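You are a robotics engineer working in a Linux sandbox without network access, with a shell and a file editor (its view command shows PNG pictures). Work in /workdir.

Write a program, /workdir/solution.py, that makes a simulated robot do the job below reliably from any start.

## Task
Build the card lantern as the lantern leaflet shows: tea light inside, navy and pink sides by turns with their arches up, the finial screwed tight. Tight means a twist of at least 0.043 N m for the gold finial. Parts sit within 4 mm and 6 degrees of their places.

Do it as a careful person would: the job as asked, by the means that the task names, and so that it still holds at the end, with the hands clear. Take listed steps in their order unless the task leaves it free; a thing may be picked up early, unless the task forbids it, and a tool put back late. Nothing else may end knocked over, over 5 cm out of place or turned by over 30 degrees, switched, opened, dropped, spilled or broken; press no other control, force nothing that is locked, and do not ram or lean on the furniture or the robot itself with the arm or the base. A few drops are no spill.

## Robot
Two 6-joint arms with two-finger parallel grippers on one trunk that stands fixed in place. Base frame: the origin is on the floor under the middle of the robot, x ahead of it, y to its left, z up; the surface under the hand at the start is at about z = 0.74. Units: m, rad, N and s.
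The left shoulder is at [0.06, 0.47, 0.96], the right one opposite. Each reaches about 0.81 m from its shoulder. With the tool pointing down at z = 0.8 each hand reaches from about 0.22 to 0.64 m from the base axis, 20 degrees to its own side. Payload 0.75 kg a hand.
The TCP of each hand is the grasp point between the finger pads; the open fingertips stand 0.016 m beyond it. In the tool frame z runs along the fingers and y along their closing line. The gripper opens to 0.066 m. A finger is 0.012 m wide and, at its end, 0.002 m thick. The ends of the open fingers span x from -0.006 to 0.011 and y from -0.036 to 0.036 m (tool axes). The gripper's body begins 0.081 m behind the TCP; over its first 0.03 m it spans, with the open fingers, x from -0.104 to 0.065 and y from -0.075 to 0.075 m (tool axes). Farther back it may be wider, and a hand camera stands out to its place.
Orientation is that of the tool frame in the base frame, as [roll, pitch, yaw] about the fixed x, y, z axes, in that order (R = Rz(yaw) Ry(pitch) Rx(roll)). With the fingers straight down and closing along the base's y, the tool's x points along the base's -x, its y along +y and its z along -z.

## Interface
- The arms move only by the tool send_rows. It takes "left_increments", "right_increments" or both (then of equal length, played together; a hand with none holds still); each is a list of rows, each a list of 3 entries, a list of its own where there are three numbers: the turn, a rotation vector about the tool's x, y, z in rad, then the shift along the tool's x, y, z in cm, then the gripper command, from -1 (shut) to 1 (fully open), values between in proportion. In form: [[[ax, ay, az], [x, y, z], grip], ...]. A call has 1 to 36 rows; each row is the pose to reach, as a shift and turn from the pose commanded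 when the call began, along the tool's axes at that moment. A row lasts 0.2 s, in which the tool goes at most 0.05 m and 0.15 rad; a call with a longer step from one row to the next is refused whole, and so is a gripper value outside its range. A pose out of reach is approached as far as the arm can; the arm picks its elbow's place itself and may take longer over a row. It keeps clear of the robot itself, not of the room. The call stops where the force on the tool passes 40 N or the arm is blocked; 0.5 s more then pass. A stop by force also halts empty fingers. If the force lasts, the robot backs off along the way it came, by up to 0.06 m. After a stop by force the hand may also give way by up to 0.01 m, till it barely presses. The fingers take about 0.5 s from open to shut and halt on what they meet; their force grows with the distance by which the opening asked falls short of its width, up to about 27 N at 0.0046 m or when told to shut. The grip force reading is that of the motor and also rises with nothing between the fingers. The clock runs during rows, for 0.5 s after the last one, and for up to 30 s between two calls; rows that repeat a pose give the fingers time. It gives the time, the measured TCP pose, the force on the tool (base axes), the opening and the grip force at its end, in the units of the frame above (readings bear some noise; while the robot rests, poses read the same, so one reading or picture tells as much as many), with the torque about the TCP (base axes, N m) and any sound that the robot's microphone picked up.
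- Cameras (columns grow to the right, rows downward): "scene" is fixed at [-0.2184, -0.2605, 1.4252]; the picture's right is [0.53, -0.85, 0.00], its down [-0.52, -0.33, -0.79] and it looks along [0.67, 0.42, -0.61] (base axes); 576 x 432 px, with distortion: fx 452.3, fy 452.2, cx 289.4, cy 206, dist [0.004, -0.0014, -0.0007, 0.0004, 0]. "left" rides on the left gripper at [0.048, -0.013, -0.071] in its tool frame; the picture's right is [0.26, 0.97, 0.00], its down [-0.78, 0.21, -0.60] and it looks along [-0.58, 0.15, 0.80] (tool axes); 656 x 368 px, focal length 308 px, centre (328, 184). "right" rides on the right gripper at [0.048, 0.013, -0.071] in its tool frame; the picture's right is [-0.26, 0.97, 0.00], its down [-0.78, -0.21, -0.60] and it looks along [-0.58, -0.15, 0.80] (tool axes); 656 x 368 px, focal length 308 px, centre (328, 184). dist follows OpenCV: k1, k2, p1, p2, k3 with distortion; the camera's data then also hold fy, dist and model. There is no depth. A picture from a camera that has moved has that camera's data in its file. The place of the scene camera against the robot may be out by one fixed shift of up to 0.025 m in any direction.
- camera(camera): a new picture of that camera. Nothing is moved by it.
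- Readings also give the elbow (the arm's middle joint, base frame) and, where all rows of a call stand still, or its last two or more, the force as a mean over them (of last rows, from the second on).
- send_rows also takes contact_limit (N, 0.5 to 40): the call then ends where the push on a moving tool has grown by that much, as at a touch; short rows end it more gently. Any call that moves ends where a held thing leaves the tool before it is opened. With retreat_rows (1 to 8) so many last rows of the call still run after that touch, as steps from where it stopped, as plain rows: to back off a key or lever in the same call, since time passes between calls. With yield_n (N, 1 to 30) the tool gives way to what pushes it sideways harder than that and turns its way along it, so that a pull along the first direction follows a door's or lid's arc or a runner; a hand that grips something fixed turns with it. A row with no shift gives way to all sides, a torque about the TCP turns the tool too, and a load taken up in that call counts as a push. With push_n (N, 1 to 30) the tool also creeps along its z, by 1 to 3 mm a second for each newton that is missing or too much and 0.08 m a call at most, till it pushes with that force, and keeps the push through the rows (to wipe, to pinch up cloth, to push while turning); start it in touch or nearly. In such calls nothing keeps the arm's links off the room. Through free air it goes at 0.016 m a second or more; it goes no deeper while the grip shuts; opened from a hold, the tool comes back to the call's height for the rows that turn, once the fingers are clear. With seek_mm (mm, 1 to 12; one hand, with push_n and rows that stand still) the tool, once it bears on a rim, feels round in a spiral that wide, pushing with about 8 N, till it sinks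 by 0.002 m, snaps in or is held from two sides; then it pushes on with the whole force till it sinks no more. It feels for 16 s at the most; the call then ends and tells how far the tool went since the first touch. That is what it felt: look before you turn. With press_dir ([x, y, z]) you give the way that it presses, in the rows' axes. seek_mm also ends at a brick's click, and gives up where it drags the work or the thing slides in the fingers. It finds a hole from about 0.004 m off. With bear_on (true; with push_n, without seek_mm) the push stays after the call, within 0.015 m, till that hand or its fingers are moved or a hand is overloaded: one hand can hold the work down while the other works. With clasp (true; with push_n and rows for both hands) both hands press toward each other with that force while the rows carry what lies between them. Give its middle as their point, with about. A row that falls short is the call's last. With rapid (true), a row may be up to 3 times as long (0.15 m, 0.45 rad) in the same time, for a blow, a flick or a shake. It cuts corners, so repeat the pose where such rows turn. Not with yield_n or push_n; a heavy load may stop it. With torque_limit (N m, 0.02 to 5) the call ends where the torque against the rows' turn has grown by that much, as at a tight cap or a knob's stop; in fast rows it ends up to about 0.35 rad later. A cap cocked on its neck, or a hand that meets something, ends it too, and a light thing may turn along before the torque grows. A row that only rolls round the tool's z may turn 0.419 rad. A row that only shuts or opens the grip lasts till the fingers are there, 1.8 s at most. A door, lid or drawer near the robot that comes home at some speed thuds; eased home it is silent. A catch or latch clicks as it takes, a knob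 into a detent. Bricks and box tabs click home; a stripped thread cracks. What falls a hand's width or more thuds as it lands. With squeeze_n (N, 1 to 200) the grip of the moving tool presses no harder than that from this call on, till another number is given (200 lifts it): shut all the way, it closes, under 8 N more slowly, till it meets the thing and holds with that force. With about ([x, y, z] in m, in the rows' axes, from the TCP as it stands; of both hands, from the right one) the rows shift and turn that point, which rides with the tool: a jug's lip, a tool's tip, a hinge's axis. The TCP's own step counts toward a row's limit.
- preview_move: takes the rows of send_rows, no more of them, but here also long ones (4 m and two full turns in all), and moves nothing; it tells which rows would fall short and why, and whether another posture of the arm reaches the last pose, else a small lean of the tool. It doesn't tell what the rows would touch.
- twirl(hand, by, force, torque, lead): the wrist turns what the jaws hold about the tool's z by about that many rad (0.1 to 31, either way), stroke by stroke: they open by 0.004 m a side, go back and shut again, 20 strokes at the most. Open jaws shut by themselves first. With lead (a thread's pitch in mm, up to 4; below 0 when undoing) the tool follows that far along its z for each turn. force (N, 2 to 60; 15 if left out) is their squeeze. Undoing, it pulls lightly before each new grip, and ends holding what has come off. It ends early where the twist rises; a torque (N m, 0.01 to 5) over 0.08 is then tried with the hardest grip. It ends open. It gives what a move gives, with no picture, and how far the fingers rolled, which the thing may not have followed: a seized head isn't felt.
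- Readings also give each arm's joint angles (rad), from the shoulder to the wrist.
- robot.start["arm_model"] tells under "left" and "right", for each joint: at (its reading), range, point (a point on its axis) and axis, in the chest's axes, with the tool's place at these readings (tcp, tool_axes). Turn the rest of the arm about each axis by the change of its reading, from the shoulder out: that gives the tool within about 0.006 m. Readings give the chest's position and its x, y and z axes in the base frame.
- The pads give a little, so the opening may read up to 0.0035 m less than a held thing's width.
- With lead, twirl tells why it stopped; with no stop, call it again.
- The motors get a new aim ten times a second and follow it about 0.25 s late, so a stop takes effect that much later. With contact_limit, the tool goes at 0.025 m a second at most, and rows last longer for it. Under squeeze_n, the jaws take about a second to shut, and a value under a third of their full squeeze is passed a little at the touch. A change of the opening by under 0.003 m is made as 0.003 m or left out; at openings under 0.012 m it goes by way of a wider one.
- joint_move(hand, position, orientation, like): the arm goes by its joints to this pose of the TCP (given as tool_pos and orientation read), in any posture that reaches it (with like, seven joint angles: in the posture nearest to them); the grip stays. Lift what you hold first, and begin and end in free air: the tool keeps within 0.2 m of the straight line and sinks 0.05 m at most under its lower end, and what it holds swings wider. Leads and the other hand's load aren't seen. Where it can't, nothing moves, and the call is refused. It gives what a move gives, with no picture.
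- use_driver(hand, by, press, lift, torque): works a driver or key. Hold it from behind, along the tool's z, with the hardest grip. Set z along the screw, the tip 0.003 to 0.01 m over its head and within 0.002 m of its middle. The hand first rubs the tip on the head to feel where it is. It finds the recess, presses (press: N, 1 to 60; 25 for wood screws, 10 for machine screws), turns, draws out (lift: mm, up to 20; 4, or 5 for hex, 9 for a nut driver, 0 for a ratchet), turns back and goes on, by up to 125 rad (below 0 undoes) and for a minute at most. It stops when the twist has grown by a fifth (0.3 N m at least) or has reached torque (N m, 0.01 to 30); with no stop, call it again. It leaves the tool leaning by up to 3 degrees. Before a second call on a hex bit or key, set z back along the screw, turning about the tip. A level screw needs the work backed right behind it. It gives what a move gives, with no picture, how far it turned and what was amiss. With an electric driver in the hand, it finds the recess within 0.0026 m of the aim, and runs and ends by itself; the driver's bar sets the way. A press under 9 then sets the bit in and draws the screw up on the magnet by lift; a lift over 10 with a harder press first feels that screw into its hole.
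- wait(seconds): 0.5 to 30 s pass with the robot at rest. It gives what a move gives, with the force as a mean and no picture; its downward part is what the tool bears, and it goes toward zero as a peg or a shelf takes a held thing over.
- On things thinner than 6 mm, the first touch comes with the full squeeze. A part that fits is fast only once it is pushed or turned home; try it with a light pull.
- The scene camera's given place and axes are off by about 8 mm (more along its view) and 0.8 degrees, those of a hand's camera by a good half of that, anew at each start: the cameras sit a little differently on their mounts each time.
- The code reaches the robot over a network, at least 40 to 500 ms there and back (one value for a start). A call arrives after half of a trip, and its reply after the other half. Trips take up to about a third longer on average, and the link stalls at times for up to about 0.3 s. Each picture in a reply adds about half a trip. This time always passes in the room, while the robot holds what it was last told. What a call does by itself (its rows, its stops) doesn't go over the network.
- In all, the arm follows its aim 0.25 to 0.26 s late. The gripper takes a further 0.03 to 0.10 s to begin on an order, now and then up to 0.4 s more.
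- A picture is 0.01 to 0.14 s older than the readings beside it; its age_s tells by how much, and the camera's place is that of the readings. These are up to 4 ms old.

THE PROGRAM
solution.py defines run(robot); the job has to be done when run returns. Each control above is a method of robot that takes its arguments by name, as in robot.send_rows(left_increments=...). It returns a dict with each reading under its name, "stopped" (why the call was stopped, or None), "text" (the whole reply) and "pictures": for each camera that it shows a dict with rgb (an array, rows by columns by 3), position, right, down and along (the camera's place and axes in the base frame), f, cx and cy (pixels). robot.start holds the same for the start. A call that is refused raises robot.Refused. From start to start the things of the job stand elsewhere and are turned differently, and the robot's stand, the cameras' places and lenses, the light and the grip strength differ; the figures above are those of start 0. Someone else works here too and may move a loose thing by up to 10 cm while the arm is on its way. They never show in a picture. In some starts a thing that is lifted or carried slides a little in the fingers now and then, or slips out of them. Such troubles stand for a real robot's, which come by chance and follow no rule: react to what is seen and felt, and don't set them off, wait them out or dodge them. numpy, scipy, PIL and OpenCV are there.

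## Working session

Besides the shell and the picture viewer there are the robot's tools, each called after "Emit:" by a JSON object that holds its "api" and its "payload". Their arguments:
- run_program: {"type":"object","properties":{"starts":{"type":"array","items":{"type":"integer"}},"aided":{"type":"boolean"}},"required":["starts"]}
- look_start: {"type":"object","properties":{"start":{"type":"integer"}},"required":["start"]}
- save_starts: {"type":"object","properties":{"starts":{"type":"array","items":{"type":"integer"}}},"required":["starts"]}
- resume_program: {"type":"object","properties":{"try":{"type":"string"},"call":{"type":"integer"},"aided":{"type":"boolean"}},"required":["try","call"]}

Start 0 reads:
time: 0.0
left_tool_pos: [0.3158, 0.7253, 0.9795]
left_orientation: [-3.122, -0.019, -3.14]
left_contact_force: [-0.8, -0.1, -0.5]
left_moment: [0.06, 0.01, 0.0]
left_opening: 0.0659
left_grip_force: 0.1
left_joint angles: [-0.784, 0.058, 0.0, 1.772, 0.0, 1.34, -0.782]
left_elbow: [0.114, 0.5239, 1.2559]
right_tool_pos: [0.3987, -0.1212, 0.9631]
right_orientation: [-3.13, -0.01, -3.138]
right_contact_force: [0.8, -0.1, 1.1]
right_moment: [-0.01, 0.03, 0.03]
right_opening: 0.0659
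right_grip_force: 0.0
right_joint angles: [0.801, 0.482, 0.0, 1.21, 0.0, 1.468, 0.798]
right_elbow: [0.193, -0.3318, 1.198]
chest position: [0.0001, -0.0001, 0.9599]
chest axes: [[1.0, 0.0, 0.0], [0.0, 1.0, 0.0], [0.0, 0.0, 1.0]]
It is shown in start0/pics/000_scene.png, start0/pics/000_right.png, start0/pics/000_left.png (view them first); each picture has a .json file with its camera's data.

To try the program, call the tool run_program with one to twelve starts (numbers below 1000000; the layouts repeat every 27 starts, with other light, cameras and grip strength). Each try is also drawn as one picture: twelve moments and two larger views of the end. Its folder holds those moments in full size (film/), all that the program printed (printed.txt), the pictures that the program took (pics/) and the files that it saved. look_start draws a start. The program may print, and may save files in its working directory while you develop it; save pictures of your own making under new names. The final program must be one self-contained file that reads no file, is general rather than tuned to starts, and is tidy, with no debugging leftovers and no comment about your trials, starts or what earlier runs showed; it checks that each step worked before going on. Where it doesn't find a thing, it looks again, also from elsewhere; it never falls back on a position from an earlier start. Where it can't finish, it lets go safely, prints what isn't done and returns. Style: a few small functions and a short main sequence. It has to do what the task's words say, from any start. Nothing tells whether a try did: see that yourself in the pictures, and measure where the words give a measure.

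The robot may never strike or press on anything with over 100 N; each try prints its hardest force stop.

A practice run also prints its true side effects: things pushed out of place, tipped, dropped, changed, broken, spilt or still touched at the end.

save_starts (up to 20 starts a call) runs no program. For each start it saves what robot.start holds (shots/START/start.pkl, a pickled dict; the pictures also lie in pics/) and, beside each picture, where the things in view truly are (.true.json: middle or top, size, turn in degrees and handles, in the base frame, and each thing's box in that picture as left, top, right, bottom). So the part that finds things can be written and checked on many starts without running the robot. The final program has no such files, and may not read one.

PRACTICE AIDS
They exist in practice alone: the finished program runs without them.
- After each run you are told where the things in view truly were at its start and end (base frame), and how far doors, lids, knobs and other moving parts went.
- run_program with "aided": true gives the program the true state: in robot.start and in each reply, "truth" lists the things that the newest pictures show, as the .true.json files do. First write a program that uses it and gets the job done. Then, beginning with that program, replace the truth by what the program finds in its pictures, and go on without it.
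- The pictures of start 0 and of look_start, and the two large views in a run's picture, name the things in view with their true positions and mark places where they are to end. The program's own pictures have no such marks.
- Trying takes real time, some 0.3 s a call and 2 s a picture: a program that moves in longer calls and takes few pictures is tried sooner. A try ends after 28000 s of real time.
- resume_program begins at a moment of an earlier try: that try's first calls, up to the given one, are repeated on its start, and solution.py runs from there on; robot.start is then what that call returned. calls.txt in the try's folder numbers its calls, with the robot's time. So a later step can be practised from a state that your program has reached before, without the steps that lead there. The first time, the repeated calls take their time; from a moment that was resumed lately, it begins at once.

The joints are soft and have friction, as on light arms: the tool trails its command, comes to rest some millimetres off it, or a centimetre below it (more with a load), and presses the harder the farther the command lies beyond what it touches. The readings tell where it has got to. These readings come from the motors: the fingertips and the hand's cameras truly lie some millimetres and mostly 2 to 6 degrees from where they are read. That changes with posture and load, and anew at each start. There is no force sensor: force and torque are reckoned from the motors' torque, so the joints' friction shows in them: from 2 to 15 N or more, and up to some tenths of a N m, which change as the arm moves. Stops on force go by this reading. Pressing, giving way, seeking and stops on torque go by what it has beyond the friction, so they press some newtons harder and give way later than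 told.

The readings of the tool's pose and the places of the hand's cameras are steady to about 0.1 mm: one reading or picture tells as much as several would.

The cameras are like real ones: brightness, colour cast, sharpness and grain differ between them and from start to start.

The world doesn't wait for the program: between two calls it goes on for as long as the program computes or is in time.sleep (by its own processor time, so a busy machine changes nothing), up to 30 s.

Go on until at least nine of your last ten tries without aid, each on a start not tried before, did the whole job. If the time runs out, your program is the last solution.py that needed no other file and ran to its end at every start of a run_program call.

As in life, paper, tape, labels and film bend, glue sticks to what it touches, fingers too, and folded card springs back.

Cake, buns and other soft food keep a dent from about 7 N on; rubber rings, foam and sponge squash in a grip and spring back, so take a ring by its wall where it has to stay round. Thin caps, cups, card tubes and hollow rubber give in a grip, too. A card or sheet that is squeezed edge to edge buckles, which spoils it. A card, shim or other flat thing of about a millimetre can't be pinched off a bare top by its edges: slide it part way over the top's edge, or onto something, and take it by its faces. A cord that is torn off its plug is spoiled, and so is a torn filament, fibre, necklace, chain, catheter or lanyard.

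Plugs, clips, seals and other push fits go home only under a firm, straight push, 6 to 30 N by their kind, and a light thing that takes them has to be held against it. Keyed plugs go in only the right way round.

```bash
cd /workdir; ls -laR . | head -60; nproc; free -g; python3 --version
```

```text
.:
total 16
drwxr-xr-x  4 agent agent 4096 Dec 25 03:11 .
drwxr-xr-x 22 root  root  4096 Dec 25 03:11 ..
drwxr-xr-x  2 agent agent 4096 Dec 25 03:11 pics
drwxr-xr-x  3 agent agent 4096 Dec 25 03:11 start0

./pics:
total 8
drwxr-xr-x 2 agent agent 4096 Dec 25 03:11 .
drwxr-xr-x 4 agent agent 4096 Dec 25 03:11 ..

./start0:
total 12
drwxr-xr-x 3 agent agent 4096 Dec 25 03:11 .
drwxr-xr-x 4 agent agent 4096 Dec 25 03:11 ..
drwxr-xr-x 2 agent agent 4096 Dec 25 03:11 pics

./start0/pics:
total 1076
drwxr-xr-x 2 agent agent   4096 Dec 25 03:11 .
drwxr-xr-x 3 agent agent   4096 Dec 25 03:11 ..
-rw-r--r-- 1 agent agent    197 Jan  1  1970 000_left.json
-rw-r--r-- 1 agent agent 290567 Jan  1  1970 000_left.png
-rw-r--r-- 1 agent agent    200 Jan  1  1970 000_right.json
-rw-r--r-- 1 agent agent 374863 Jan  1  1970 000_right.png
-rw-r--r-- 1 agent agent    278 Jan  1  1970 000_scene.json
-rw-r--r-- 1 agent agent 411778 Jan  1  1970 000_scene.png
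2
               total        used        free      shared  buff/cache   available
Mem:               3           0           3           0           0           3
Swap:              0           0           0
Python 3.13.15
```

View /workdir/start0/pics/000_scene.png

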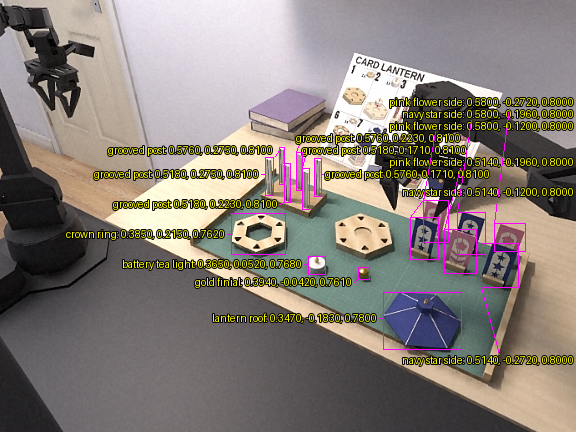

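View /workdir/start0/pics/000_right.png

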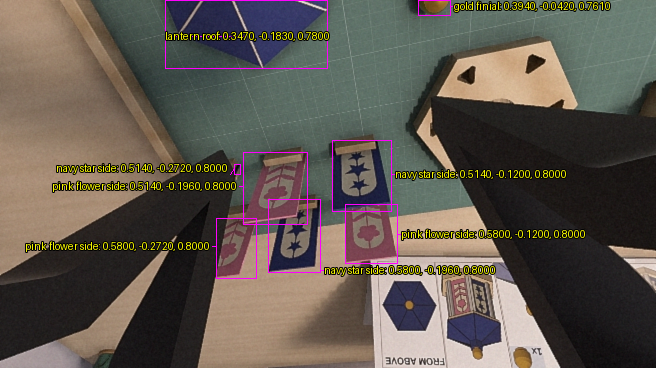

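View /workdir/start0/pics/000_left.png

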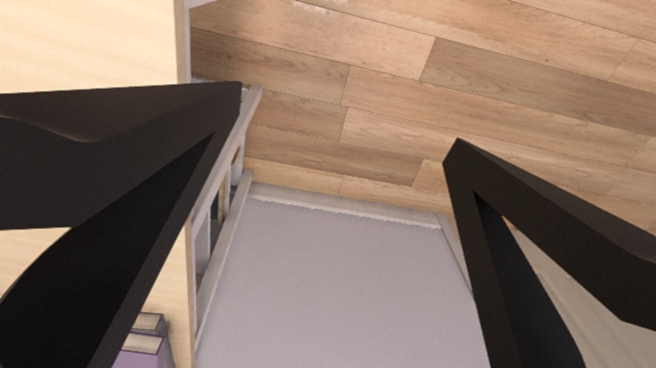

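Emit:
{"api": "save_starts", "payload": {"starts": [0,1,2,3,4,5,6,7,8,9,10,11,12,13]}}

```text
shots/0: start.pkl, pics/000_scene.true.json, pics/000_right.true.json, pics/000_left.true.json
shots/1: start.pkl, pics/000_scene.true.json, pics/000_right.true.json, pics/000_left.true.json
shots/2: start.pkl, pics/000_scene.true.json, pics/000_right.true.json, pics/000_left.true.json
shots/3: start.pkl, pics/000_scene.true.json, pics/000_right.true.json, pics/000_left.true.json
shots/4: start.pkl, pics/000_scene.true.json, pics/000_right.true.json, pics/000_left.true.json
shots/5: start.pkl, pics/000_scene.true.json, pics/000_right.true.json, pics/000_left.true.json
shots/6: start.pkl, pics/000_scene.true.json, pics/000_right.true.json, pics/000_left.true.json
shots/7: start.pkl, pics/000_scene.true.json, pics/000_right.true.json, pics/000_left.true.json
shots/8: start.pkl, pics/000_scene.true.json, pics/000_right.true.json, pics/000_left.true.json
shots/9: start.pkl, pics/000_scene.true.json, pics/000_right.true.json, pics/000_left.true.json
shots/10: start.pkl, pics/000_scene.true.json, pics/000_right.true.json, pics/000_left.true.json
shots/11: start.pkl, pics/000_scene.true.json, pics/000_right.true.json, pics/000_left.true.json
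shots/12: start.pkl, pics/000_scene.true.json, pics/000_right.true.json, pics/000_left.true.json
shots/13: start.pkl, pics/000_scene.true.json, pics/000_right.true.json, pics/000_left.true.json
```

```bash
cd /workdir; cat start0/pics/*.json; python3 -c "import numpy, scipy, cv2, PIL; print(numpy.__version__, scipy.__version__, cv2.__version__, PIL.__version__)"; pip list 2>/dev/null
```

```text
{"position": [0.269, 0.714, 1.0515], "right": [-0.2591, 0.9657, -0.0147], "down": [0.7859, 0.2196, 0.5781], "along": [0.5615, 0.1382, -0.8159], "f": 308.0, "cx": 328.0, "cy": 184.0, "age_s": 0.017}{"position": [0.3506, -0.1078, 1.034], "right": [0.2528, 0.9674, -0.0155], "down": [0.7824, -0.1951, 0.5914], "along": [0.5691, -0.1616, -0.8062], "f": 308.0, "cx": 328.0, "cy": 184.0, "age_s": 0.023}{"position": [-0.2184, -0.2605, 1.4252], "right": [0.5336, -0.8458, 0.0], "down": [-0.5165, -0.3259, -0.7918], "along": [0.6697, 0.4225, -0.6107], "f": 452.3, "cx": 289.4, "cy": 206.0, "fy": 452.2, "dist": [0.004, -0.0014, -0.0007, 0.0004, 0], "model": "radial", "age_s": 0.111}2.3.5 1.16.1 4.12.0 12.3.0
```

```bash
cd /workdir; ls shots/0 shots/0/pics; cat shots/0/pics/000_scene.true.json; echo; python3 -c "
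import pickle
d=pickle.load(open('shots/0/start.pkl','rb'))
for k,v in d.items():
    if k=='pictures':
        for c,p in v.items(): print(c,{a:(b if a!='rgb' else b.shape) for a,b in p.items()})
    else: print(k,repr(v))
"
```

```text
shots/0:
pics
start.pkl

shots/0/pics:
000_left.json
000_left.png
000_left.true.json
000_right.json
000_right.png
000_right.true.json
000_scene.json
000_scene.png
000_scene.true.json
{"time_s": 0.0, "things": [{"name": "grooved post", "centre": [0.518, 0.171, 0.81], "size": [0.014, 0.016, 0.121], "yaw": -60.0, "tilt": 0, "foot_top_z": [0.75, 0.871], "box": [302, 168, 309, 209]}, {"name": "grooved post", "centre": [0.518, 0.223, 0.81], "size": [0.014, 0.016, 0.121], "yaw": -60.0, "tilt": 0, "foot_top_z": [0.75, 0.871], "box": [284, 163, 290, 202]}, {"name": "grooved post", "centre": [0.518, 0.275, 0.81], "size": [0.014, 0.016, 0.121], "yaw": -60.0, "tilt": 0, "foot_top_z": [0.75, 0.871], "box": [265, 157, 273, 195]}, {"name": "grooved post", "centre": [0.576, 0.171, 0.81], "size": [0.014, 0.016, 0.121], "yaw": -60.0, "tilt": 0, "foot_top_z": [0.75, 0.871], "box": [314, 158, 321, 196]}, {"name": "grooved post", "centre": [0.576, 0.223, 0.81], "size": [0.014, 0.016, 0.121], "yaw": -60.0, "tilt": 0, "foot_top_z": [0.75, 0.871], "box": [296, 152, 302, 190]}, {"name": "grooved post", "centre": [0.576, 0.275, 0.81], "size": [0.014, 0.016, 0.121], "yaw": -60.0, "tilt": 0, "foot_top_z": [0.75, 0.871], "box": [279, 147, 284, 184]}, {"name": "navy star side", "centre": [0.514, -0.12, 0.8], "size": [0.046, 0.002, 0.1], "yaw": -90.0, "tilt": 1, "foot_top_z": [0.75, 0.85], "box": [410, 217, 438, 259]}, {"name": "pink flower side", "centre": [0.514, -0.196, 0.8], "size": [0.046, 0.002, 0.1], "yaw": -90.0, "tilt": 1, "foot_top_z": [0.75, 0.85], "box":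 [444, 229, 476, 273]}, {"name": "navy star side", "centre": [0.514, -0.272, 0.8], "size": [0.046, 0.002, 0.1], "yaw": -90.0, "tilt": 1, "foot_top_z": [0.75, 0.85], "box": [481, 243, 518, 287]}, {"name": "pink flower side", "centre": [0.58, -0.12, 0.8], "size": [0.046, 0.002, 0.1], "yaw": -90.0, "tilt": 1, "foot_top_z": [0.75, 0.85], "box": [423, 200, 448, 242]}, {"name": "navy star side", "centre": [0.58, -0.196, 0.8], "size": [0.046, 0.002, 0.1], "yaw": -90.0, "tilt": 1, "foot_top_z": [0.75, 0.85], "box": [457, 212, 485, 254]}, {"name": "pink flower side", "centre": [0.58, -0.272, 0.8], "size": [0.046, 0.002, 0.1], "yaw": -90.0, "tilt": 1, "foot_top_z": [0.75, 0.85], "box": [494, 223, 525, 251]}, {"name": "battery tea light", "centre": [0.365, 0.052, 0.768], "size": [0.037, 0.037, 0.036], "yaw": -90.0, "tilt": 0, "foot_top_z": [0.75, 0.786], "box": [308, 256, 325, 274]}, {"name": "crown ring", "centre": [0.385, 0.215, 0.762], "size": [0.136, 0.118, 0.007], "yaw": -90.0, "tilt": 0, "foot_top_z": [0.759, 0.766], "box": [231, 213, 285, 254]}, {"name": "lantern roof", "centre": [0.347, -0.183, 0.78], "size": [0.142, 0.123, 0.06], "yaw": 177.0, "tilt": 0, "foot_top_z": [0.75, 0.81], "handles": [[0.347, -0.183, 0.795]], "box": [383, 292, 461, 349]}, {"name": "gold finial", "centre": [0.394, -0.042, 0.761], "size": [0.022, 0.022, 0.022], "yaw": 132.0, "tilt": 0, "foot_top_z": [0.75, 0.772], "box": [358, 267, 369, 279]}]}
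stopped None
text 'time: 0.0\nleft_tool_pos: [0.3158, 0.7253, 0.9795]\nleft_orientation: [-3.122, -0.019, -3.14]\nleft_contact_force: [-0.8, -0.1, -0.5]\nleft_moment: [0.06, 0.01, 0.0]\nleft_opening: 0.0659\nleft_grip_force: 0.1\nleft_joint angles: [-0.784, 0.058, 0.0, 1.772, 0.0, 1.34, -0.782]\nleft_elbow: [0.114, 0.5239, 1.2559]\nright_tool_pos: [0.3987, -0.1212, 0.9631]\nright_orientation: [-3.13, -0.01, -3.138]\nright_contact_force: [0.8, -0.1, 1.1]\nright_moment: [-0.01, 0.03, 0.03]\nright_opening: 0.0659\nright_grip_force: 0.0\nright_joint angles: [0.801, 0.482, 0.0, 1.21, 0.0, 1.468, 0.798]\nright_elbow: [0.193, -0.3318, 1.198]\nchest position: [0.0001, -0.0001, 0.9599]\nchest axes: [[1.0, 0.0, 0.0], [0.0, 1.0, 0.0], [0.0, 0.0, 1.0]]'
time 0.0
left_tool_pos [0.3158, 0.7253, 0.9795]
left_orientation [-3.122, -0.019, -3.14]
left_contact_force [-0.8, -0.1, -0.5]
left_moment [0.06, 0.01, 0.0]
left_opening 0.0659
left_grip_force 0.1
left_joint angles [-0.784, 0.058, 0.0, 1.772, 0.0, 1.34, -0.782]
left_elbow [0.114, 0.5239, 1.2559]
right_tool_pos [0.3987, -0.1212, 0.9631]
right_orientation [-3.13, -0.01, -3.138]
right_contact_force [0.8, -0.1, 1.1]
right_moment [-0.01, 0.03, 0.03]
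right_opening 0.0659
right_grip_force 0.0
right_joint angles [0.801, 0.482, 0.0, 1.21, 0.0, 1.468, 0.798]
right_elbow [0.193, -0.3318, 1.198]
chest position [0.0001, -0.0001, 0.9599]
chest axes [[1.0, 0.0, 0.0], [0.0, 1.0, 0.0], [0.0, 0.0, 1.0]]
scene {'position': array([-0.2184, -0.2605,  1.4252]), 'right': array([ 0.5336, -0.8458,  0.    ]), 'down': array([-0.5165, -0.3259, -0.7918]), 'along': array([ 0.6697,  0.4225, -0.6107]), 'f': 452.3, 'cx': 289.4, 'cy': 206.0, 'fy': 452.2, 'dist': array([ 0.004 , -0.0014, -0.0007,  0.0004,  0.    ]), 'model': 'radial', 'age_s': 0.111, 'rgb': (432, 576, 3)}
right {'position': array([ 0.3506, -0.1078,  1.034 ]), 'right': array([ 0.2528,  0.9674, -0.0155]), 'down': array([ 0.7824, -0.1951,  0.5914]), 'along': array([ 0.5691, -0.1616, -0.8062]), 'f': 308.0, 'cx': 328.0, 'cy': 184.0, 'age_s': 0.023, 'rgb': (368, 656, 3)}
left {'position': array([0.269 , 0.714 , 1.0515]), 'right': array([-0.2591,  0.9657, -0.0147]), 'down': array([0.7859, 0.2196, 0.5781]), 'along': array([ 0.5615,  0.1382, -0.8159]), 'f': 308.0, 'cx': 328.0, 'cy': 184.0, 'age_s': 0.017, 'rgb': (368, 656, 3)}
arm_model {'left': {'at': [-0.78435, 0.05777, 0.0, 1.77186, 0.0, 1.33954, -0.78243], 'range': [[-3.05433, 3.05433], [-1.81514, 1.22173], [0.0, 0.0], [0.03491, 3.10669], [-3.05433, 3.05433], [-1.8326, 2.19911], [-3.05433, 3.05433]], 'point': [[0.06, 0.47, -0.048], [0.06, 0.47, 0.0], [0.06, 0.47, 0.0], [0.1143, 0.5242, 0.2961], [0.2512, 0.6608, 0.2449], [0.3196, 0.7291, 0.2193], [0.3176, 0.727, 0.1146]], 'axis': [[0.0, 0.0, -1.0], [-0.7063, 0.7079, 0.0], [0.0, 0.0, 0.0], [-0.7063, 0.7079, 0.0], [-0.6843, -0.6828, 0.256], [-0.7063, 0.7079, 0.0], [0.0196, 0.0195, 0.9996]], 'slides': [False, False, False, False, False, False, False], 'tcp': [0.3158, 0.7252, 0.0196], 'tool_axes':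 [[-0.9998, -0.0026, 0.0189], [-0.0029, 0.9998, -0.0195], [-0.0188, -0.0195, -0.9996]]}, 'right': {'at': [0.80076, 0.48101, 0.0, 1.20899, -0.00052, 1.46869, 0.79674], 'range': [[-3.05433, 3.05433], [-1.81514, 1.22173], [0.0, 0.0], [0.03491, 3.10669], [-3.05433, 3.05433], [-1.8326, 2.19911], [-3.05433, 3.05433]], 'point': [[0.06, -0.47, -0.0481], [0.06, -0.47, 0.0], [0.06, -0.47, 0.0], [0.1934, -0.3325, 0.2384], [0.3316, -0.1899, 0.2146], [0.4008, -0.1186, 0.2027], [0.3996, -0.12, 0.098]], 'axis': [[0.0, 0.0, 1.0], [-0.7178, 0.6962, 0.0], [0.0, 0.0, 0.0], [-0.7178, 0.6962, 0.0], [0.6913, 0.7127, -0.1189], [-0.7179, 0.6962, -0.0005], [-0.0115, -0.0126, -0.9999]], 'slides': [False, False, False, False, False, False, False], 'tcp': [0.3986, -0.1212, 0.003], 'tool_axes': [[-0.9999, -0.0031, 0.0107], [-0.0033, 0.9999, -0.0126], [-0.0107, -0.0126, -0.9999]]}}
```

Emit:
{"api": "save_starts", "payload": {"starts": [14,15,16,17,18,19,20,21,22,23,24,25,26]}}

```text
shots/14: start.pkl, pics/000_scene.true.json, pics/000_right.true.json, pics/000_left.true.json
shots/15: start.pkl, pics/000_scene.true.json, pics/000_right.true.json, pics/000_left.true.json
shots/16: start.pkl, pics/000_scene.true.json, pics/000_right.true.json, pics/000_left.true.json
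shots/17: start.pkl, pics/000_scene.true.json, pics/000_right.true.json, pics/000_left.true.json
shots/18: start.pkl, pics/000_scene.true.json, pics/000_right.true.json, pics/000_left.true.json
shots/19: start.pkl, pics/000_scene.true.json, pics/000_right.true.json, pics/000_left.true.json
shots/20: start.pkl, pics/000_scene.true.json, pics/000_right.true.json, pics/000_left.true.json
shots/21: start.pkl, pics/000_scene.true.json, pics/000_right.true.json, pics/000_left.true.json
shots/22: start.pkl, pics/000_scene.true.json, pics/000_right.true.json, pics/000_left.true.json
shots/23: start.pkl, pics/000_scene.true.json, pics/000_right.true.json, pics/000_left.true.json
shots/24: start.pkl, pics/000_scene.true.json, pics/000_right.true.json, pics/000_left.true.json
shots/25: start.pkl, pics/000_scene.true.json, pics/000_right.true.json, pics/000_left.true.json
shots/26: start.pkl, pics/000_scene.true.json, pics/000_right.true.json, pics/000_left.true.json
```

```bash
cd /workdir; mkdir -p dev; cat > dev/mont.py <<'E'
import pickle, numpy as np, cv2, json
ims=[]
for s in range(27):
    d=pickle.load(open(f'shots/{s}/start.pkl','rb'))
    im=d['pictures']['scene']['rgb'][:,:,::-1].copy()
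    im=cv2.resize(im,(576,432))
    cv2.putText(im,str(s),(5,25),0,0.8,(0,255,255),2)
    ims.append(im)
    p=d['pictures']
    print(s,p['scene']['rgb'].shape,p['scene']['position'],p['scene']['f'],p['right']['rgb'].shape,p['right']['f'],p['left']['f'],d['left_tool_pos'],d['right_tool_pos'],d['chest position'])
for k in range(3):
    cv2.imwrite(f'dev/m{k}.png',np.vstack([np.hstack(ims[9*k+3*r:9*k+3*r+3]) for r in range(3)]))
E
python3 dev/mont.py
```

```text
0 (432, 576, 3) [-0.2184 -0.2605  1.4252] 452.3 (368, 656, 3) 308.0 308.0 [0.3158, 0.7253, 0.9795] [0.3987, -0.1212, 0.9631] [0.0001, -0.0001, 0.9599]
1 (432, 576, 3) [-0.0455 -0.6699  1.6243] 599.1 (368, 656, 3) 308.0 308.0 [0.2764, 0.085, 1.0702] [0.3102, -0.7318, 1.0201] [0.0001, 0.0001, 0.96]
2 (432, 576, 3) [-0.1129  0.8785  1.9011] 598.6 (368, 656, 3) 308.0 308.0 [0.3144, 0.7269, 0.9777] [0.3398, -0.0941, 1.0395] [0.0002, 0.0, 0.96]
3 (432, 576, 3) [-0.0458  0.4979  1.7058] 599.1 (368, 656, 3) 308.0 308.0 [0.3183, 0.7264, 1.0802] [0.323, -0.1417, 1.0125] [-0.0001, 0.0, 0.96]
4 (432, 576, 3) [0.3202 1.0901 1.8738] 599.1 (368, 656, 3) 308.0 308.0 [0.3397, 0.7014, 1.056] [0.3232, -0.1406, 1.0364] [0.0001, 0.0001, 0.9599]
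5 (432, 576, 3) [-0.039   0.4397  1.9568] 599.1 (368, 656, 3) 308.0 308.0 [0.3704, 0.1933, 1.0006] [0.3355, -0.7064, 1.0571] [0.0002, 0.0, 0.96]
6 (432, 576, 3) [0.0706 0.9894 1.9093] 593.6 (368, 656, 3) 308.0 308.0 [0.3392, 0.7021, 1.061] [0.3095, -0.1701, 1.0775] [-0.0001, 0.0001, 0.9599]
7 (432, 576, 3) [0.5366 0.5991 1.4321] 534.8 (368, 656, 3) 308.0 308.0 [0.389, 0.1495, 0.9628] [0.3316, -0.7089, 0.989] [0.0001, 0.0001, 0.96]
8 (432, 576, 3) [0.3889 0.8664 1.6203] 599.1 (368, 656, 3) 308.0 308.0 [0.3399, 0.7019, 1.0722] [0.3239, -0.1407, 1.0363] [-0.0001, -0.0, 0.9599]
9 (432, 576, 3) [0.3216 1.0064 1.5036] 599.1 (368, 656, 3) 308.0 308.0 [0.3399, 0.2433, 1.085] [0.3461, -0.0666, 1.0058] [-0.0001, -0.0, 0.96]
10 (432, 576, 3) [-0.0617  0.5106  1.8586] 599.1 (368, 656, 3) 308.0 308.0 [0.3072, 0.1749, 1.0611] [0.3724, -0.1874, 0.9907] [-0.0001, -0.0, 0.9599]
11 (432, 576, 3) [ 0.0896 -0.4756  1.5094] 555.0 (368, 656, 3) 308.0 308.0 [0.3156, 0.7282, 1.0569] [0.2788, -0.0752, 1.0762] [0.0001, -0.0002, 0.96]
12 (432, 576, 3) [-0.0503  0.6107  1.644 ] 599.1 (368, 656, 3) 308.0 308.0 [0.3134, 0.7284, 1.0001] [0.3225, -0.1428, 1.0332] [-0.0001, 0.0, 0.9599]
13 (432, 576, 3) [0.4983 0.9688 1.4259] 599.1 (368, 656, 3) 308.0 308.0 [0.3616, 0.6674, 0.9535] [0.4046, -0.3216, 1.0453] [-0.0001, 0.0, 0.9601]
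14 (432, 576, 3) [0.15   0.9434 1.9825] 599.1 (368, 656, 3) 308.0 308.0 [0.3178, 0.7257, 1.0615] [0.3331, -0.1154, 1.0526] [-0.0, 0.0, 0.9598]
15 (432, 576, 3) [0.1542 0.8532 1.5947] 599.1 (368, 656, 3) 308.0 308.0 [0.3277, 0.1326, 1.0483] [0.3772, -0.1776, 0.9858] [0.0, -0.0, 0.9601]
16 (432, 576, 3) [-0.3891  0.9817  1.8176] 599.1 (368, 656, 3) 308.0 308.0 [0.3704, 0.1923, 1.0131] [0.3246, -0.1379, 1.0537] [-0.0001, 0.0001, 0.9602]
17 (432, 576, 3) [0.3467 0.6161 1.5793] 395.0 (368, 656, 3) 308.0 308.0 [0.3866, 0.3312, 1.0223] [0.2908, -0.6006, 1.0054] [-0.0, -0.0001, 0.9599]
18 (432, 576, 3) [0.1589 0.4433 1.5616] 595.8 (368, 656, 3) 308.0 308.0 [0.4004, 0.2198, 0.9905] [0.3306, -0.7113, 1.0437] [-0.0001, 0.0002, 0.9601]
19 (432, 576, 3) [-0.1494 -0.4471  1.587 ] 433.7 (368, 656, 3) 308.0 308.0 [0.3631, 0.2792, 0.9858] [0.292, -0.5998, 1.0556] [0.0, -0.0001, 0.9601]
20 (432, 576, 3) [0.1397 0.8348 1.6296] 599.1 (368, 656, 3) 308.0 308.0 [0.3307, 0.1233, 1.047] [0.3368, -0.1029, 1.0436] [0.0002, -0.0, 0.9602]
21 (432, 576, 3) [ 0.2865 -0.0784  1.8703] 557.7 (368, 656, 3) 308.0 308.0 [0.4376, 0.3775, 1.0479] [0.291, -0.602, 1.0553] [-0.0001, -0.0, 0.9599]
22 (432, 576, 3) [0.3626 0.8214 1.6061] 599.1 (368, 656, 3) 308.0 308.0 [0.3644, 0.6678, 1.0546] [0.3309, -0.2559, 1.0911] [-0.0002, -0.0, 0.9599]
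23 (432, 576, 3) [0.1927 0.8062 1.6326] 599.1 (368, 656, 3) 308.0 308.0 [0.3153, 0.7269, 1.0166] [0.3209, -0.1465, 1.0102] [0.0, 0.0001, 0.96]
24 (432, 576, 3) [ 0.2944 -0.476   1.5739] 397.7 (368, 656, 3) 308.0 308.0 [0.3161, 0.7252, 1.005] [0.3919, -0.1399, 0.9628] [0.0002, -0.0001, 0.9601]
25 (432, 576, 3) [ 0.2087 -0.3245  1.5886] 504.9 (368, 656, 3) 308.0 308.0 [0.4002, 0.3017, 1.0748] [0.2873, -0.0255, 1.0493] [-0.0001, -0.0002, 0.96]
26 (432, 576, 3) [-0.2723  0.9803  1.8376] 599.1 (368, 656, 3) 308.0 308.0 [0.3139, 0.7276, 1.0094] [0.3339, -0.7047, 0.9541] [0.0001, -0.0001, 0.9602]
```

View /workdir/dev/m0.png

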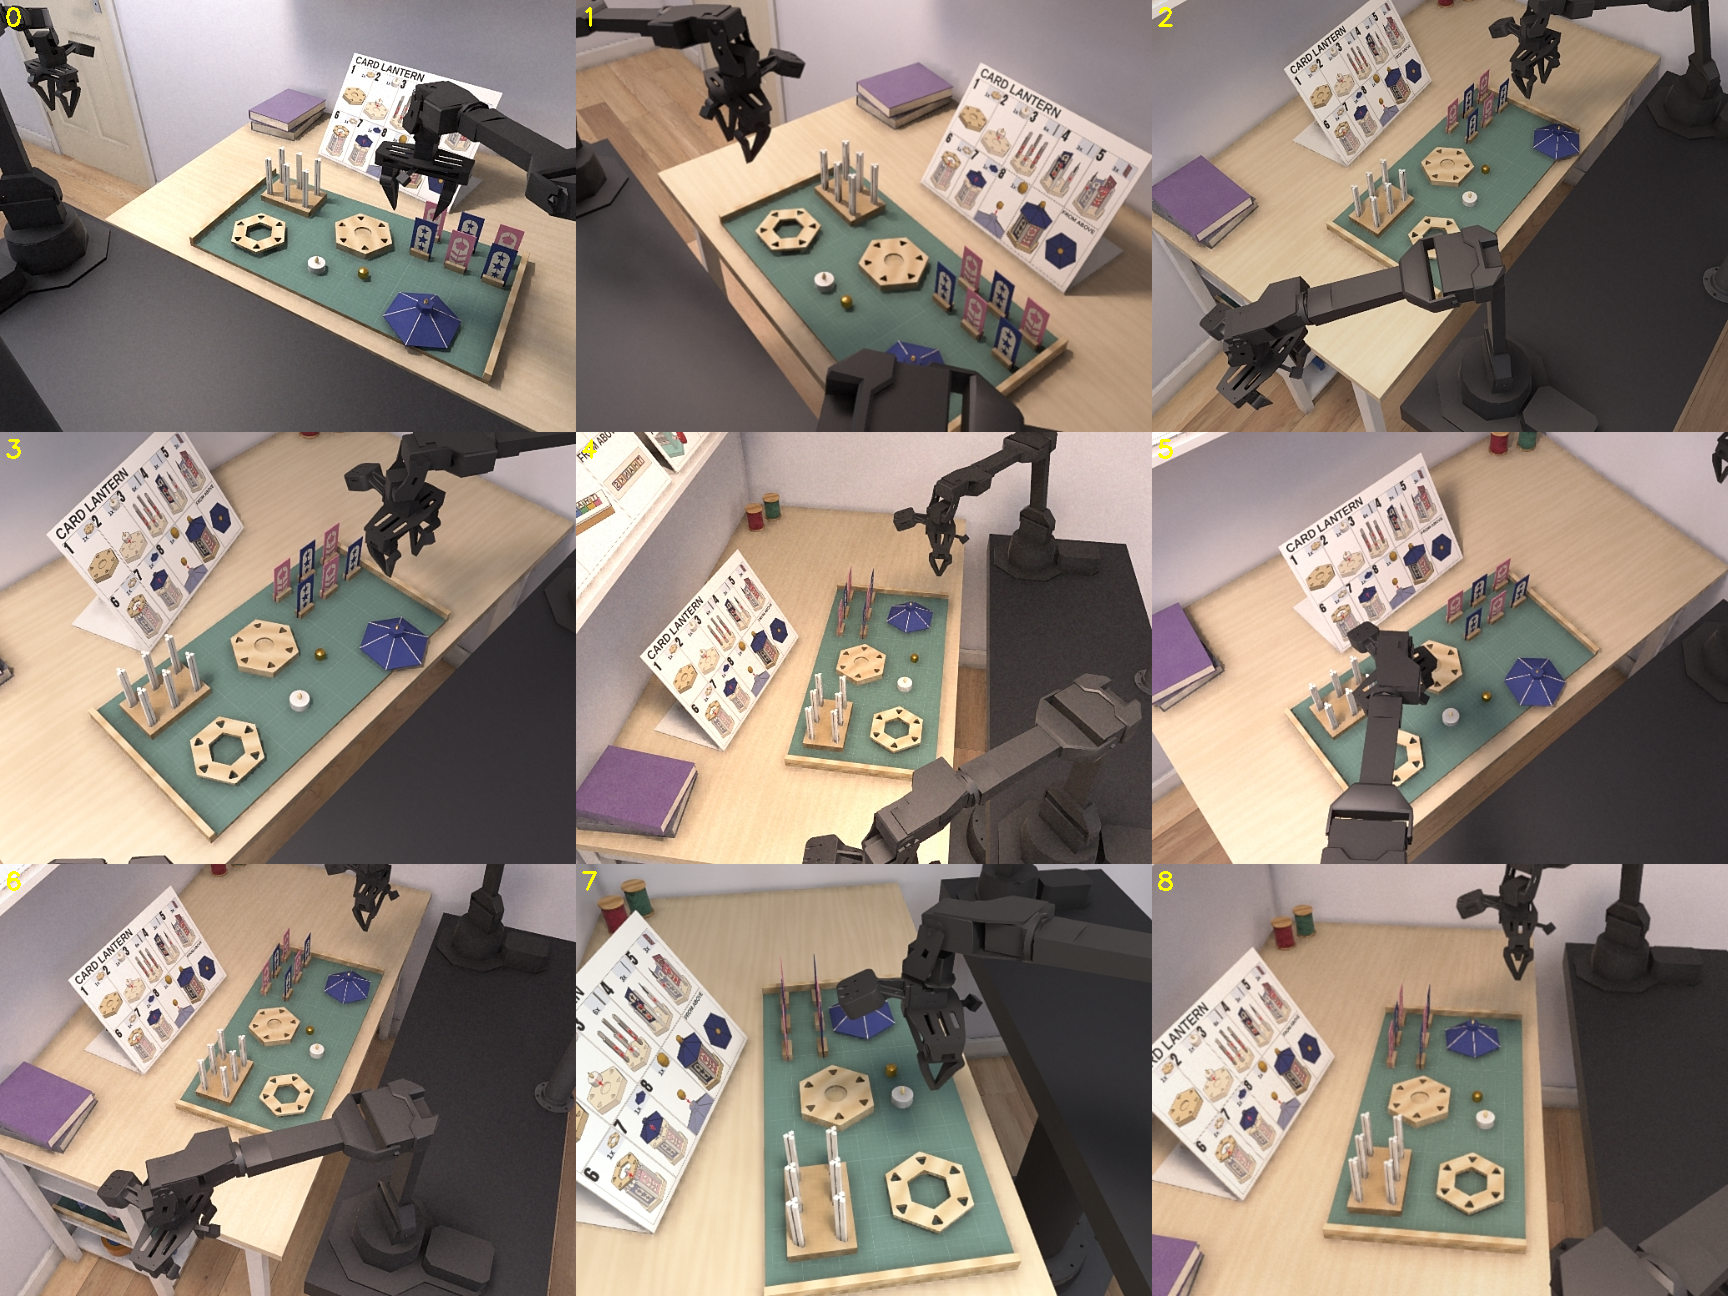

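View /workdir/dev/m1.png

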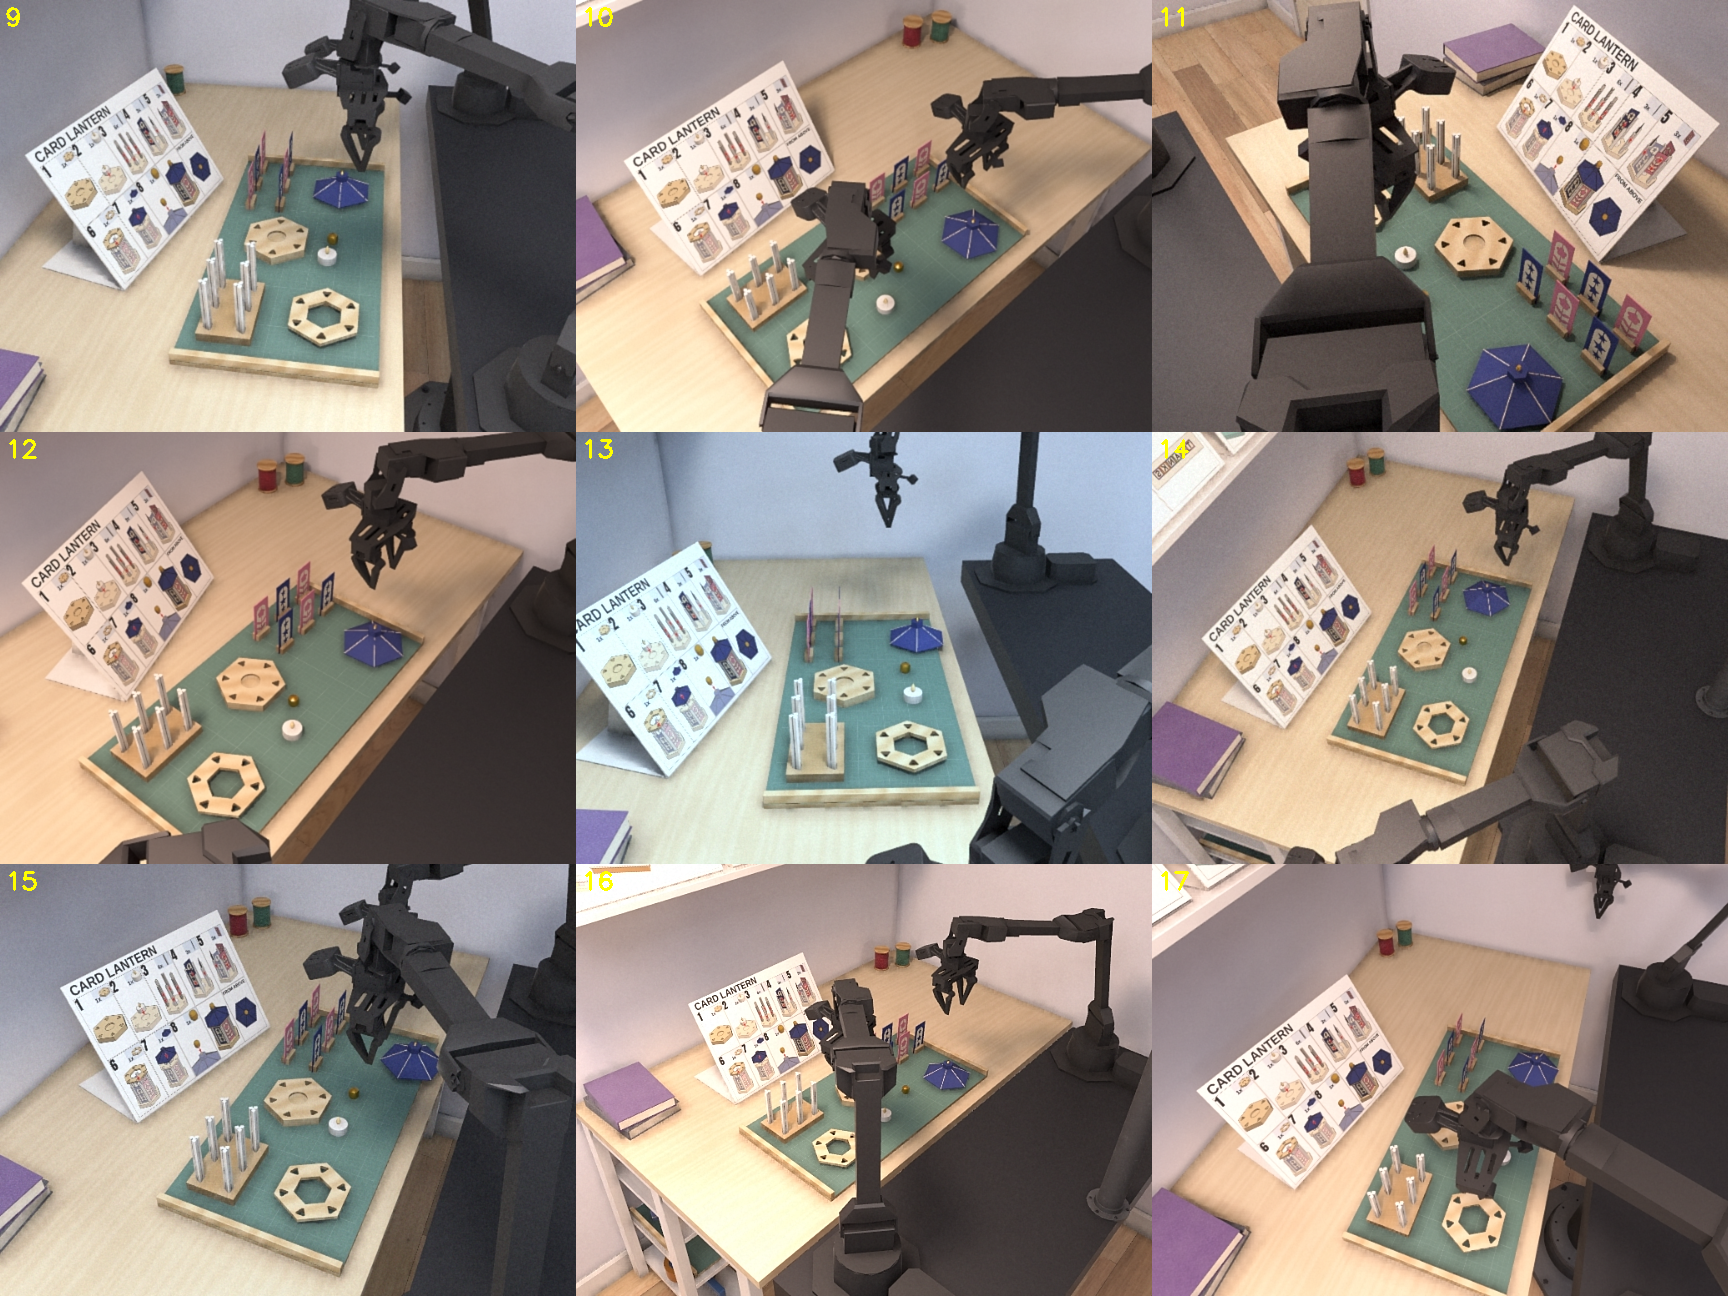

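View /workdir/dev/m2.png

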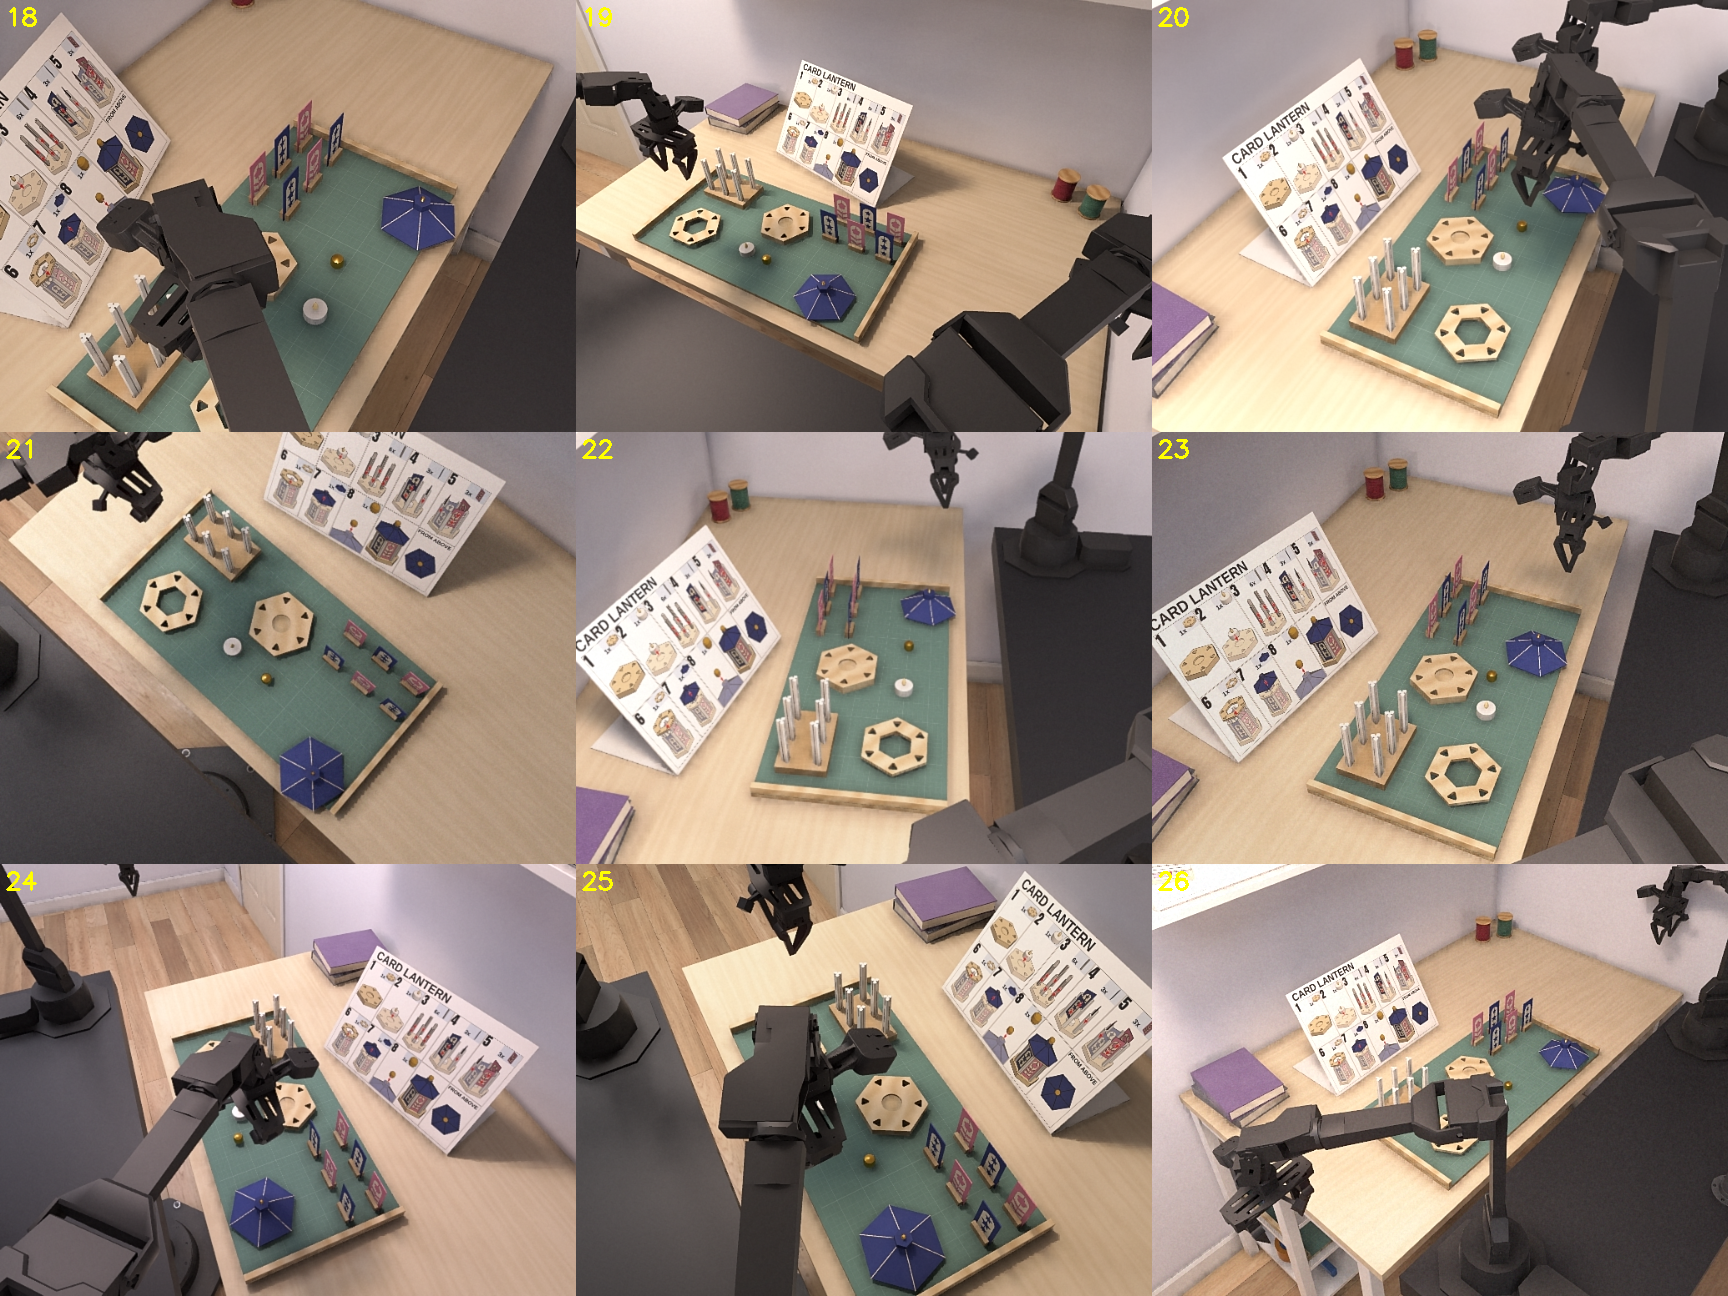

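```bash
cd /workdir; cat > dev/tr.py <<'E'
import json, glob
for s in range(27):
    T={}
    for f in glob.glob(f'shots/{s}/pics/*.true.json'):
        for t in json.load(open(f))['things']:
            T[(t['name'],tuple(t['centre']))]=t
    out=[]
    for (n,c),t in sorted(T.items()):
        out.append((n,c,t['yaw']))
    def first(n): 
        l=[o for o in out if o[0]==n]
        return l
    P=first('grooved post')
    C=sorted(first('navy star side')+first('pink flower side'),key=lambda o:(round(o[1][0]/0.04),o[1][1]))
    def f(l): return ' '.join(f'({o[1][0]:.3f},{o[1][1]:.3f},{o[2]:.0f})' for o in l)
    print(s,'P',len(P),f(P[:1]),'C',''.join(o[0][0] for o in C),f(C[:1]),'T',f(first('battery tea light')),'R',f(first('crown ring')),'Rf',f(first('lantern roof')),'F',f(first('gold finial')),set(o[0] for o in out)-{'grooved post','navy star side','pink flower side','battery tea light','crown ring','lantern roof','gold finial'})
E
python3 dev/tr.py
```

```text
0 P 6 (0.518,0.171,-60) C npnpnp (0.514,-0.272,-90) T (0.365,0.052,-90) R (0.385,0.215,-90) Rf (0.347,-0.183,177) F (0.394,-0.042,132) set()
1 P 6 (0.518,0.121,-60) C npnpnp (0.514,-0.322,-90) T (0.365,0.002,-90) R (0.385,0.165,-90) Rf (0.366,-0.254,-112) F (0.370,-0.064,-109) set()
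2 P 6 (0.518,0.172,-60) C npnpnp (0.514,-0.272,-90) T (0.391,0.067,13) R (0.385,0.215,-90) Rf (0.319,-0.245,58) F (0.415,-0.040,77) set()
3 P 6 (0.518,0.171,-60) C npnpnp (0.514,-0.272,-90) T (0.365,0.052,-90) R (0.385,0.215,-90) Rf (0.325,-0.180,115) F (0.410,-0.054,-142) set()
4 P 6 (0.518,0.121,-60) C npnpnp (0.514,-0.322,-90) T (0.381,0.016,146) R (0.385,0.165,-90) Rf (0.393,-0.253,-95) F (0.365,-0.082,-90) set()
5 P 6 (0.518,0.171,-60) C npnpnp (0.514,-0.272,-90) T (0.378,0.062,-155) R (0.385,0.215,-90) Rf (0.325,-0.145,108) F (0.365,-0.032,-90) set()
6 P 6 (0.518,0.121,-60) C npnpnp (0.514,-0.322,-90) T (0.365,0.002,-90) R (0.385,0.165,-90) Rf (0.367,-0.264,-22) F (0.407,-0.060,28) set()
7 P 6 (0.518,0.171,-60) C npnpnp (0.514,-0.272,-90) T (0.389,0.026,17) R (0.385,0.215,-90) Rf (0.430,-0.202,93) F (0.397,-0.039,-115) set()
8 P 6 (0.518,0.121,-60) C npnpnp (0.514,-0.322,-90) T (0.365,0.002,-90) R (0.385,0.165,-90) Rf (0.405,-0.264,38) F (0.384,-0.063,77) set()
9 P 6 (0.518,0.221,-60) C npnpnp (0.514,-0.222,-90) T (0.395,0.100,-53) R (0.385,0.265,-90) Rf (0.385,-0.145,-90) F (0.389,0.042,35) set()
10 P 6 (0.518,0.171,-60) C npnpnp (0.514,-0.272,-90) T (0.365,0.052,-90) R (0.385,0.215,-90) Rf (0.370,-0.218,6) F (0.413,-0.032,5) set()
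11 P 6 (0.518,0.172,-60) C npnpnp (0.514,-0.272,-90) T (0.388,0.056,38) R (0.385,0.215,-90) Rf (0.393,-0.234,93) F (0.365,-0.032,-90) set()
12 P 6 (0.518,0.171,-60) C npnpnp (0.514,-0.272,-90) T (0.365,0.052,-90) R (0.385,0.215,-90) Rf (0.369,-0.240,-177) F (0.406,-0.006,-172) set()
13 P 6 (0.518,0.071,-60) C npnpnp (0.514,-0.372,-90) T (0.365,-0.048,-90) R (0.385,0.115,-90) Rf (0.332,-0.297,145) F (0.371,-0.154,8) set()
14 P 6 (0.518,0.171,-60) C npnpnp (0.514,-0.272,-90) T (0.365,0.052,-90) R (0.385,0.215,-90) Rf (0.400,-0.226,-124) F (0.414,-0.051,157) set()
15 P 6 (0.518,0.171,-60) C npnpnp (0.514,-0.272,-90) T (0.401,0.045,79) R (0.385,0.215,-90) Rf (0.322,-0.215,-41) F (0.405,-0.059,-54) set()
16 P 6 (0.518,0.171,-60) C npnpnp (0.514,-0.272,-90) T (0.384,0.039,-73) R (0.385,0.215,-90) Rf (0.368,-0.222,-128) F (0.411,-0.084,106) set()
17 P 6 (0.518,0.271,-60) C npnpnp (0.514,-0.172,-90) T (0.365,0.152,-90) R (0.385,0.315,-90) Rf (0.350,-0.138,-163) F  {'lantern project board'}
18 P 6 (0.518,0.171,-60) C npnpnp (0.514,-0.272,-90) T (0.375,0.030,154) R (0.385,0.215,-90) Rf (0.319,-0.223,113) F (0.391,-0.067,-72) set()
19 P 6 (0.518,0.271,-60) C npnpnp (0.514,-0.172,-90) T (0.382,0.145,-69) R (0.385,0.315,-90) Rf (0.350,-0.100,57) F (0.377,0.081,-99) set()
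20 P 6 (0.518,0.171,-60) C npnpnp (0.516,-0.272,-90) T (0.401,0.029,79) R (0.385,0.215,-90) Rf (0.330,-0.237,144) F (0.400,-0.084,-20) set()
21 P 6 (0.518,0.272,-60) C npnpnp (0.514,-0.172,-90) T (0.399,0.152,-94) R (0.385,0.315,-90) Rf (0.318,-0.136,104) F (0.397,0.056,157) set()
22 P 6 (0.518,0.072,-60) C npnpnp (0.514,-0.372,-90) T (0.379,-0.043,-78) R (0.385,0.115,-90) Rf (0.339,-0.329,-78) F (0.376,-0.176,159) set()
23 P 6 (0.518,0.171,-60) C npnpnp (0.514,-0.272,-90) T (0.395,0.060,124) R (0.385,0.215,-90) Rf (0.348,-0.136,173) F (0.413,-0.031,22) set()
24 P 6 (0.518,0.171,-60) C npnpnp (0.514,-0.272,-90) T (0.390,0.033,16) R (0.385,0.215,-90) Rf (0.361,-0.207,-57) F (0.365,-0.032,-90) set()
25 P 6 (0.518,0.271,-60) C npnpnp (0.514,-0.172,-90) T (0.392,0.168,34) R (0.385,0.315,-90) Rf (0.386,-0.131,18) F (0.409,0.025,44) set()
26 P 6 (0.518,0.171,-60) C npnpnp (0.516,-0.272,-90) T  R (0.385,0.215,-90) Rf (0.356,-0.236,153) F (0.391,-0.020,154) set()
```

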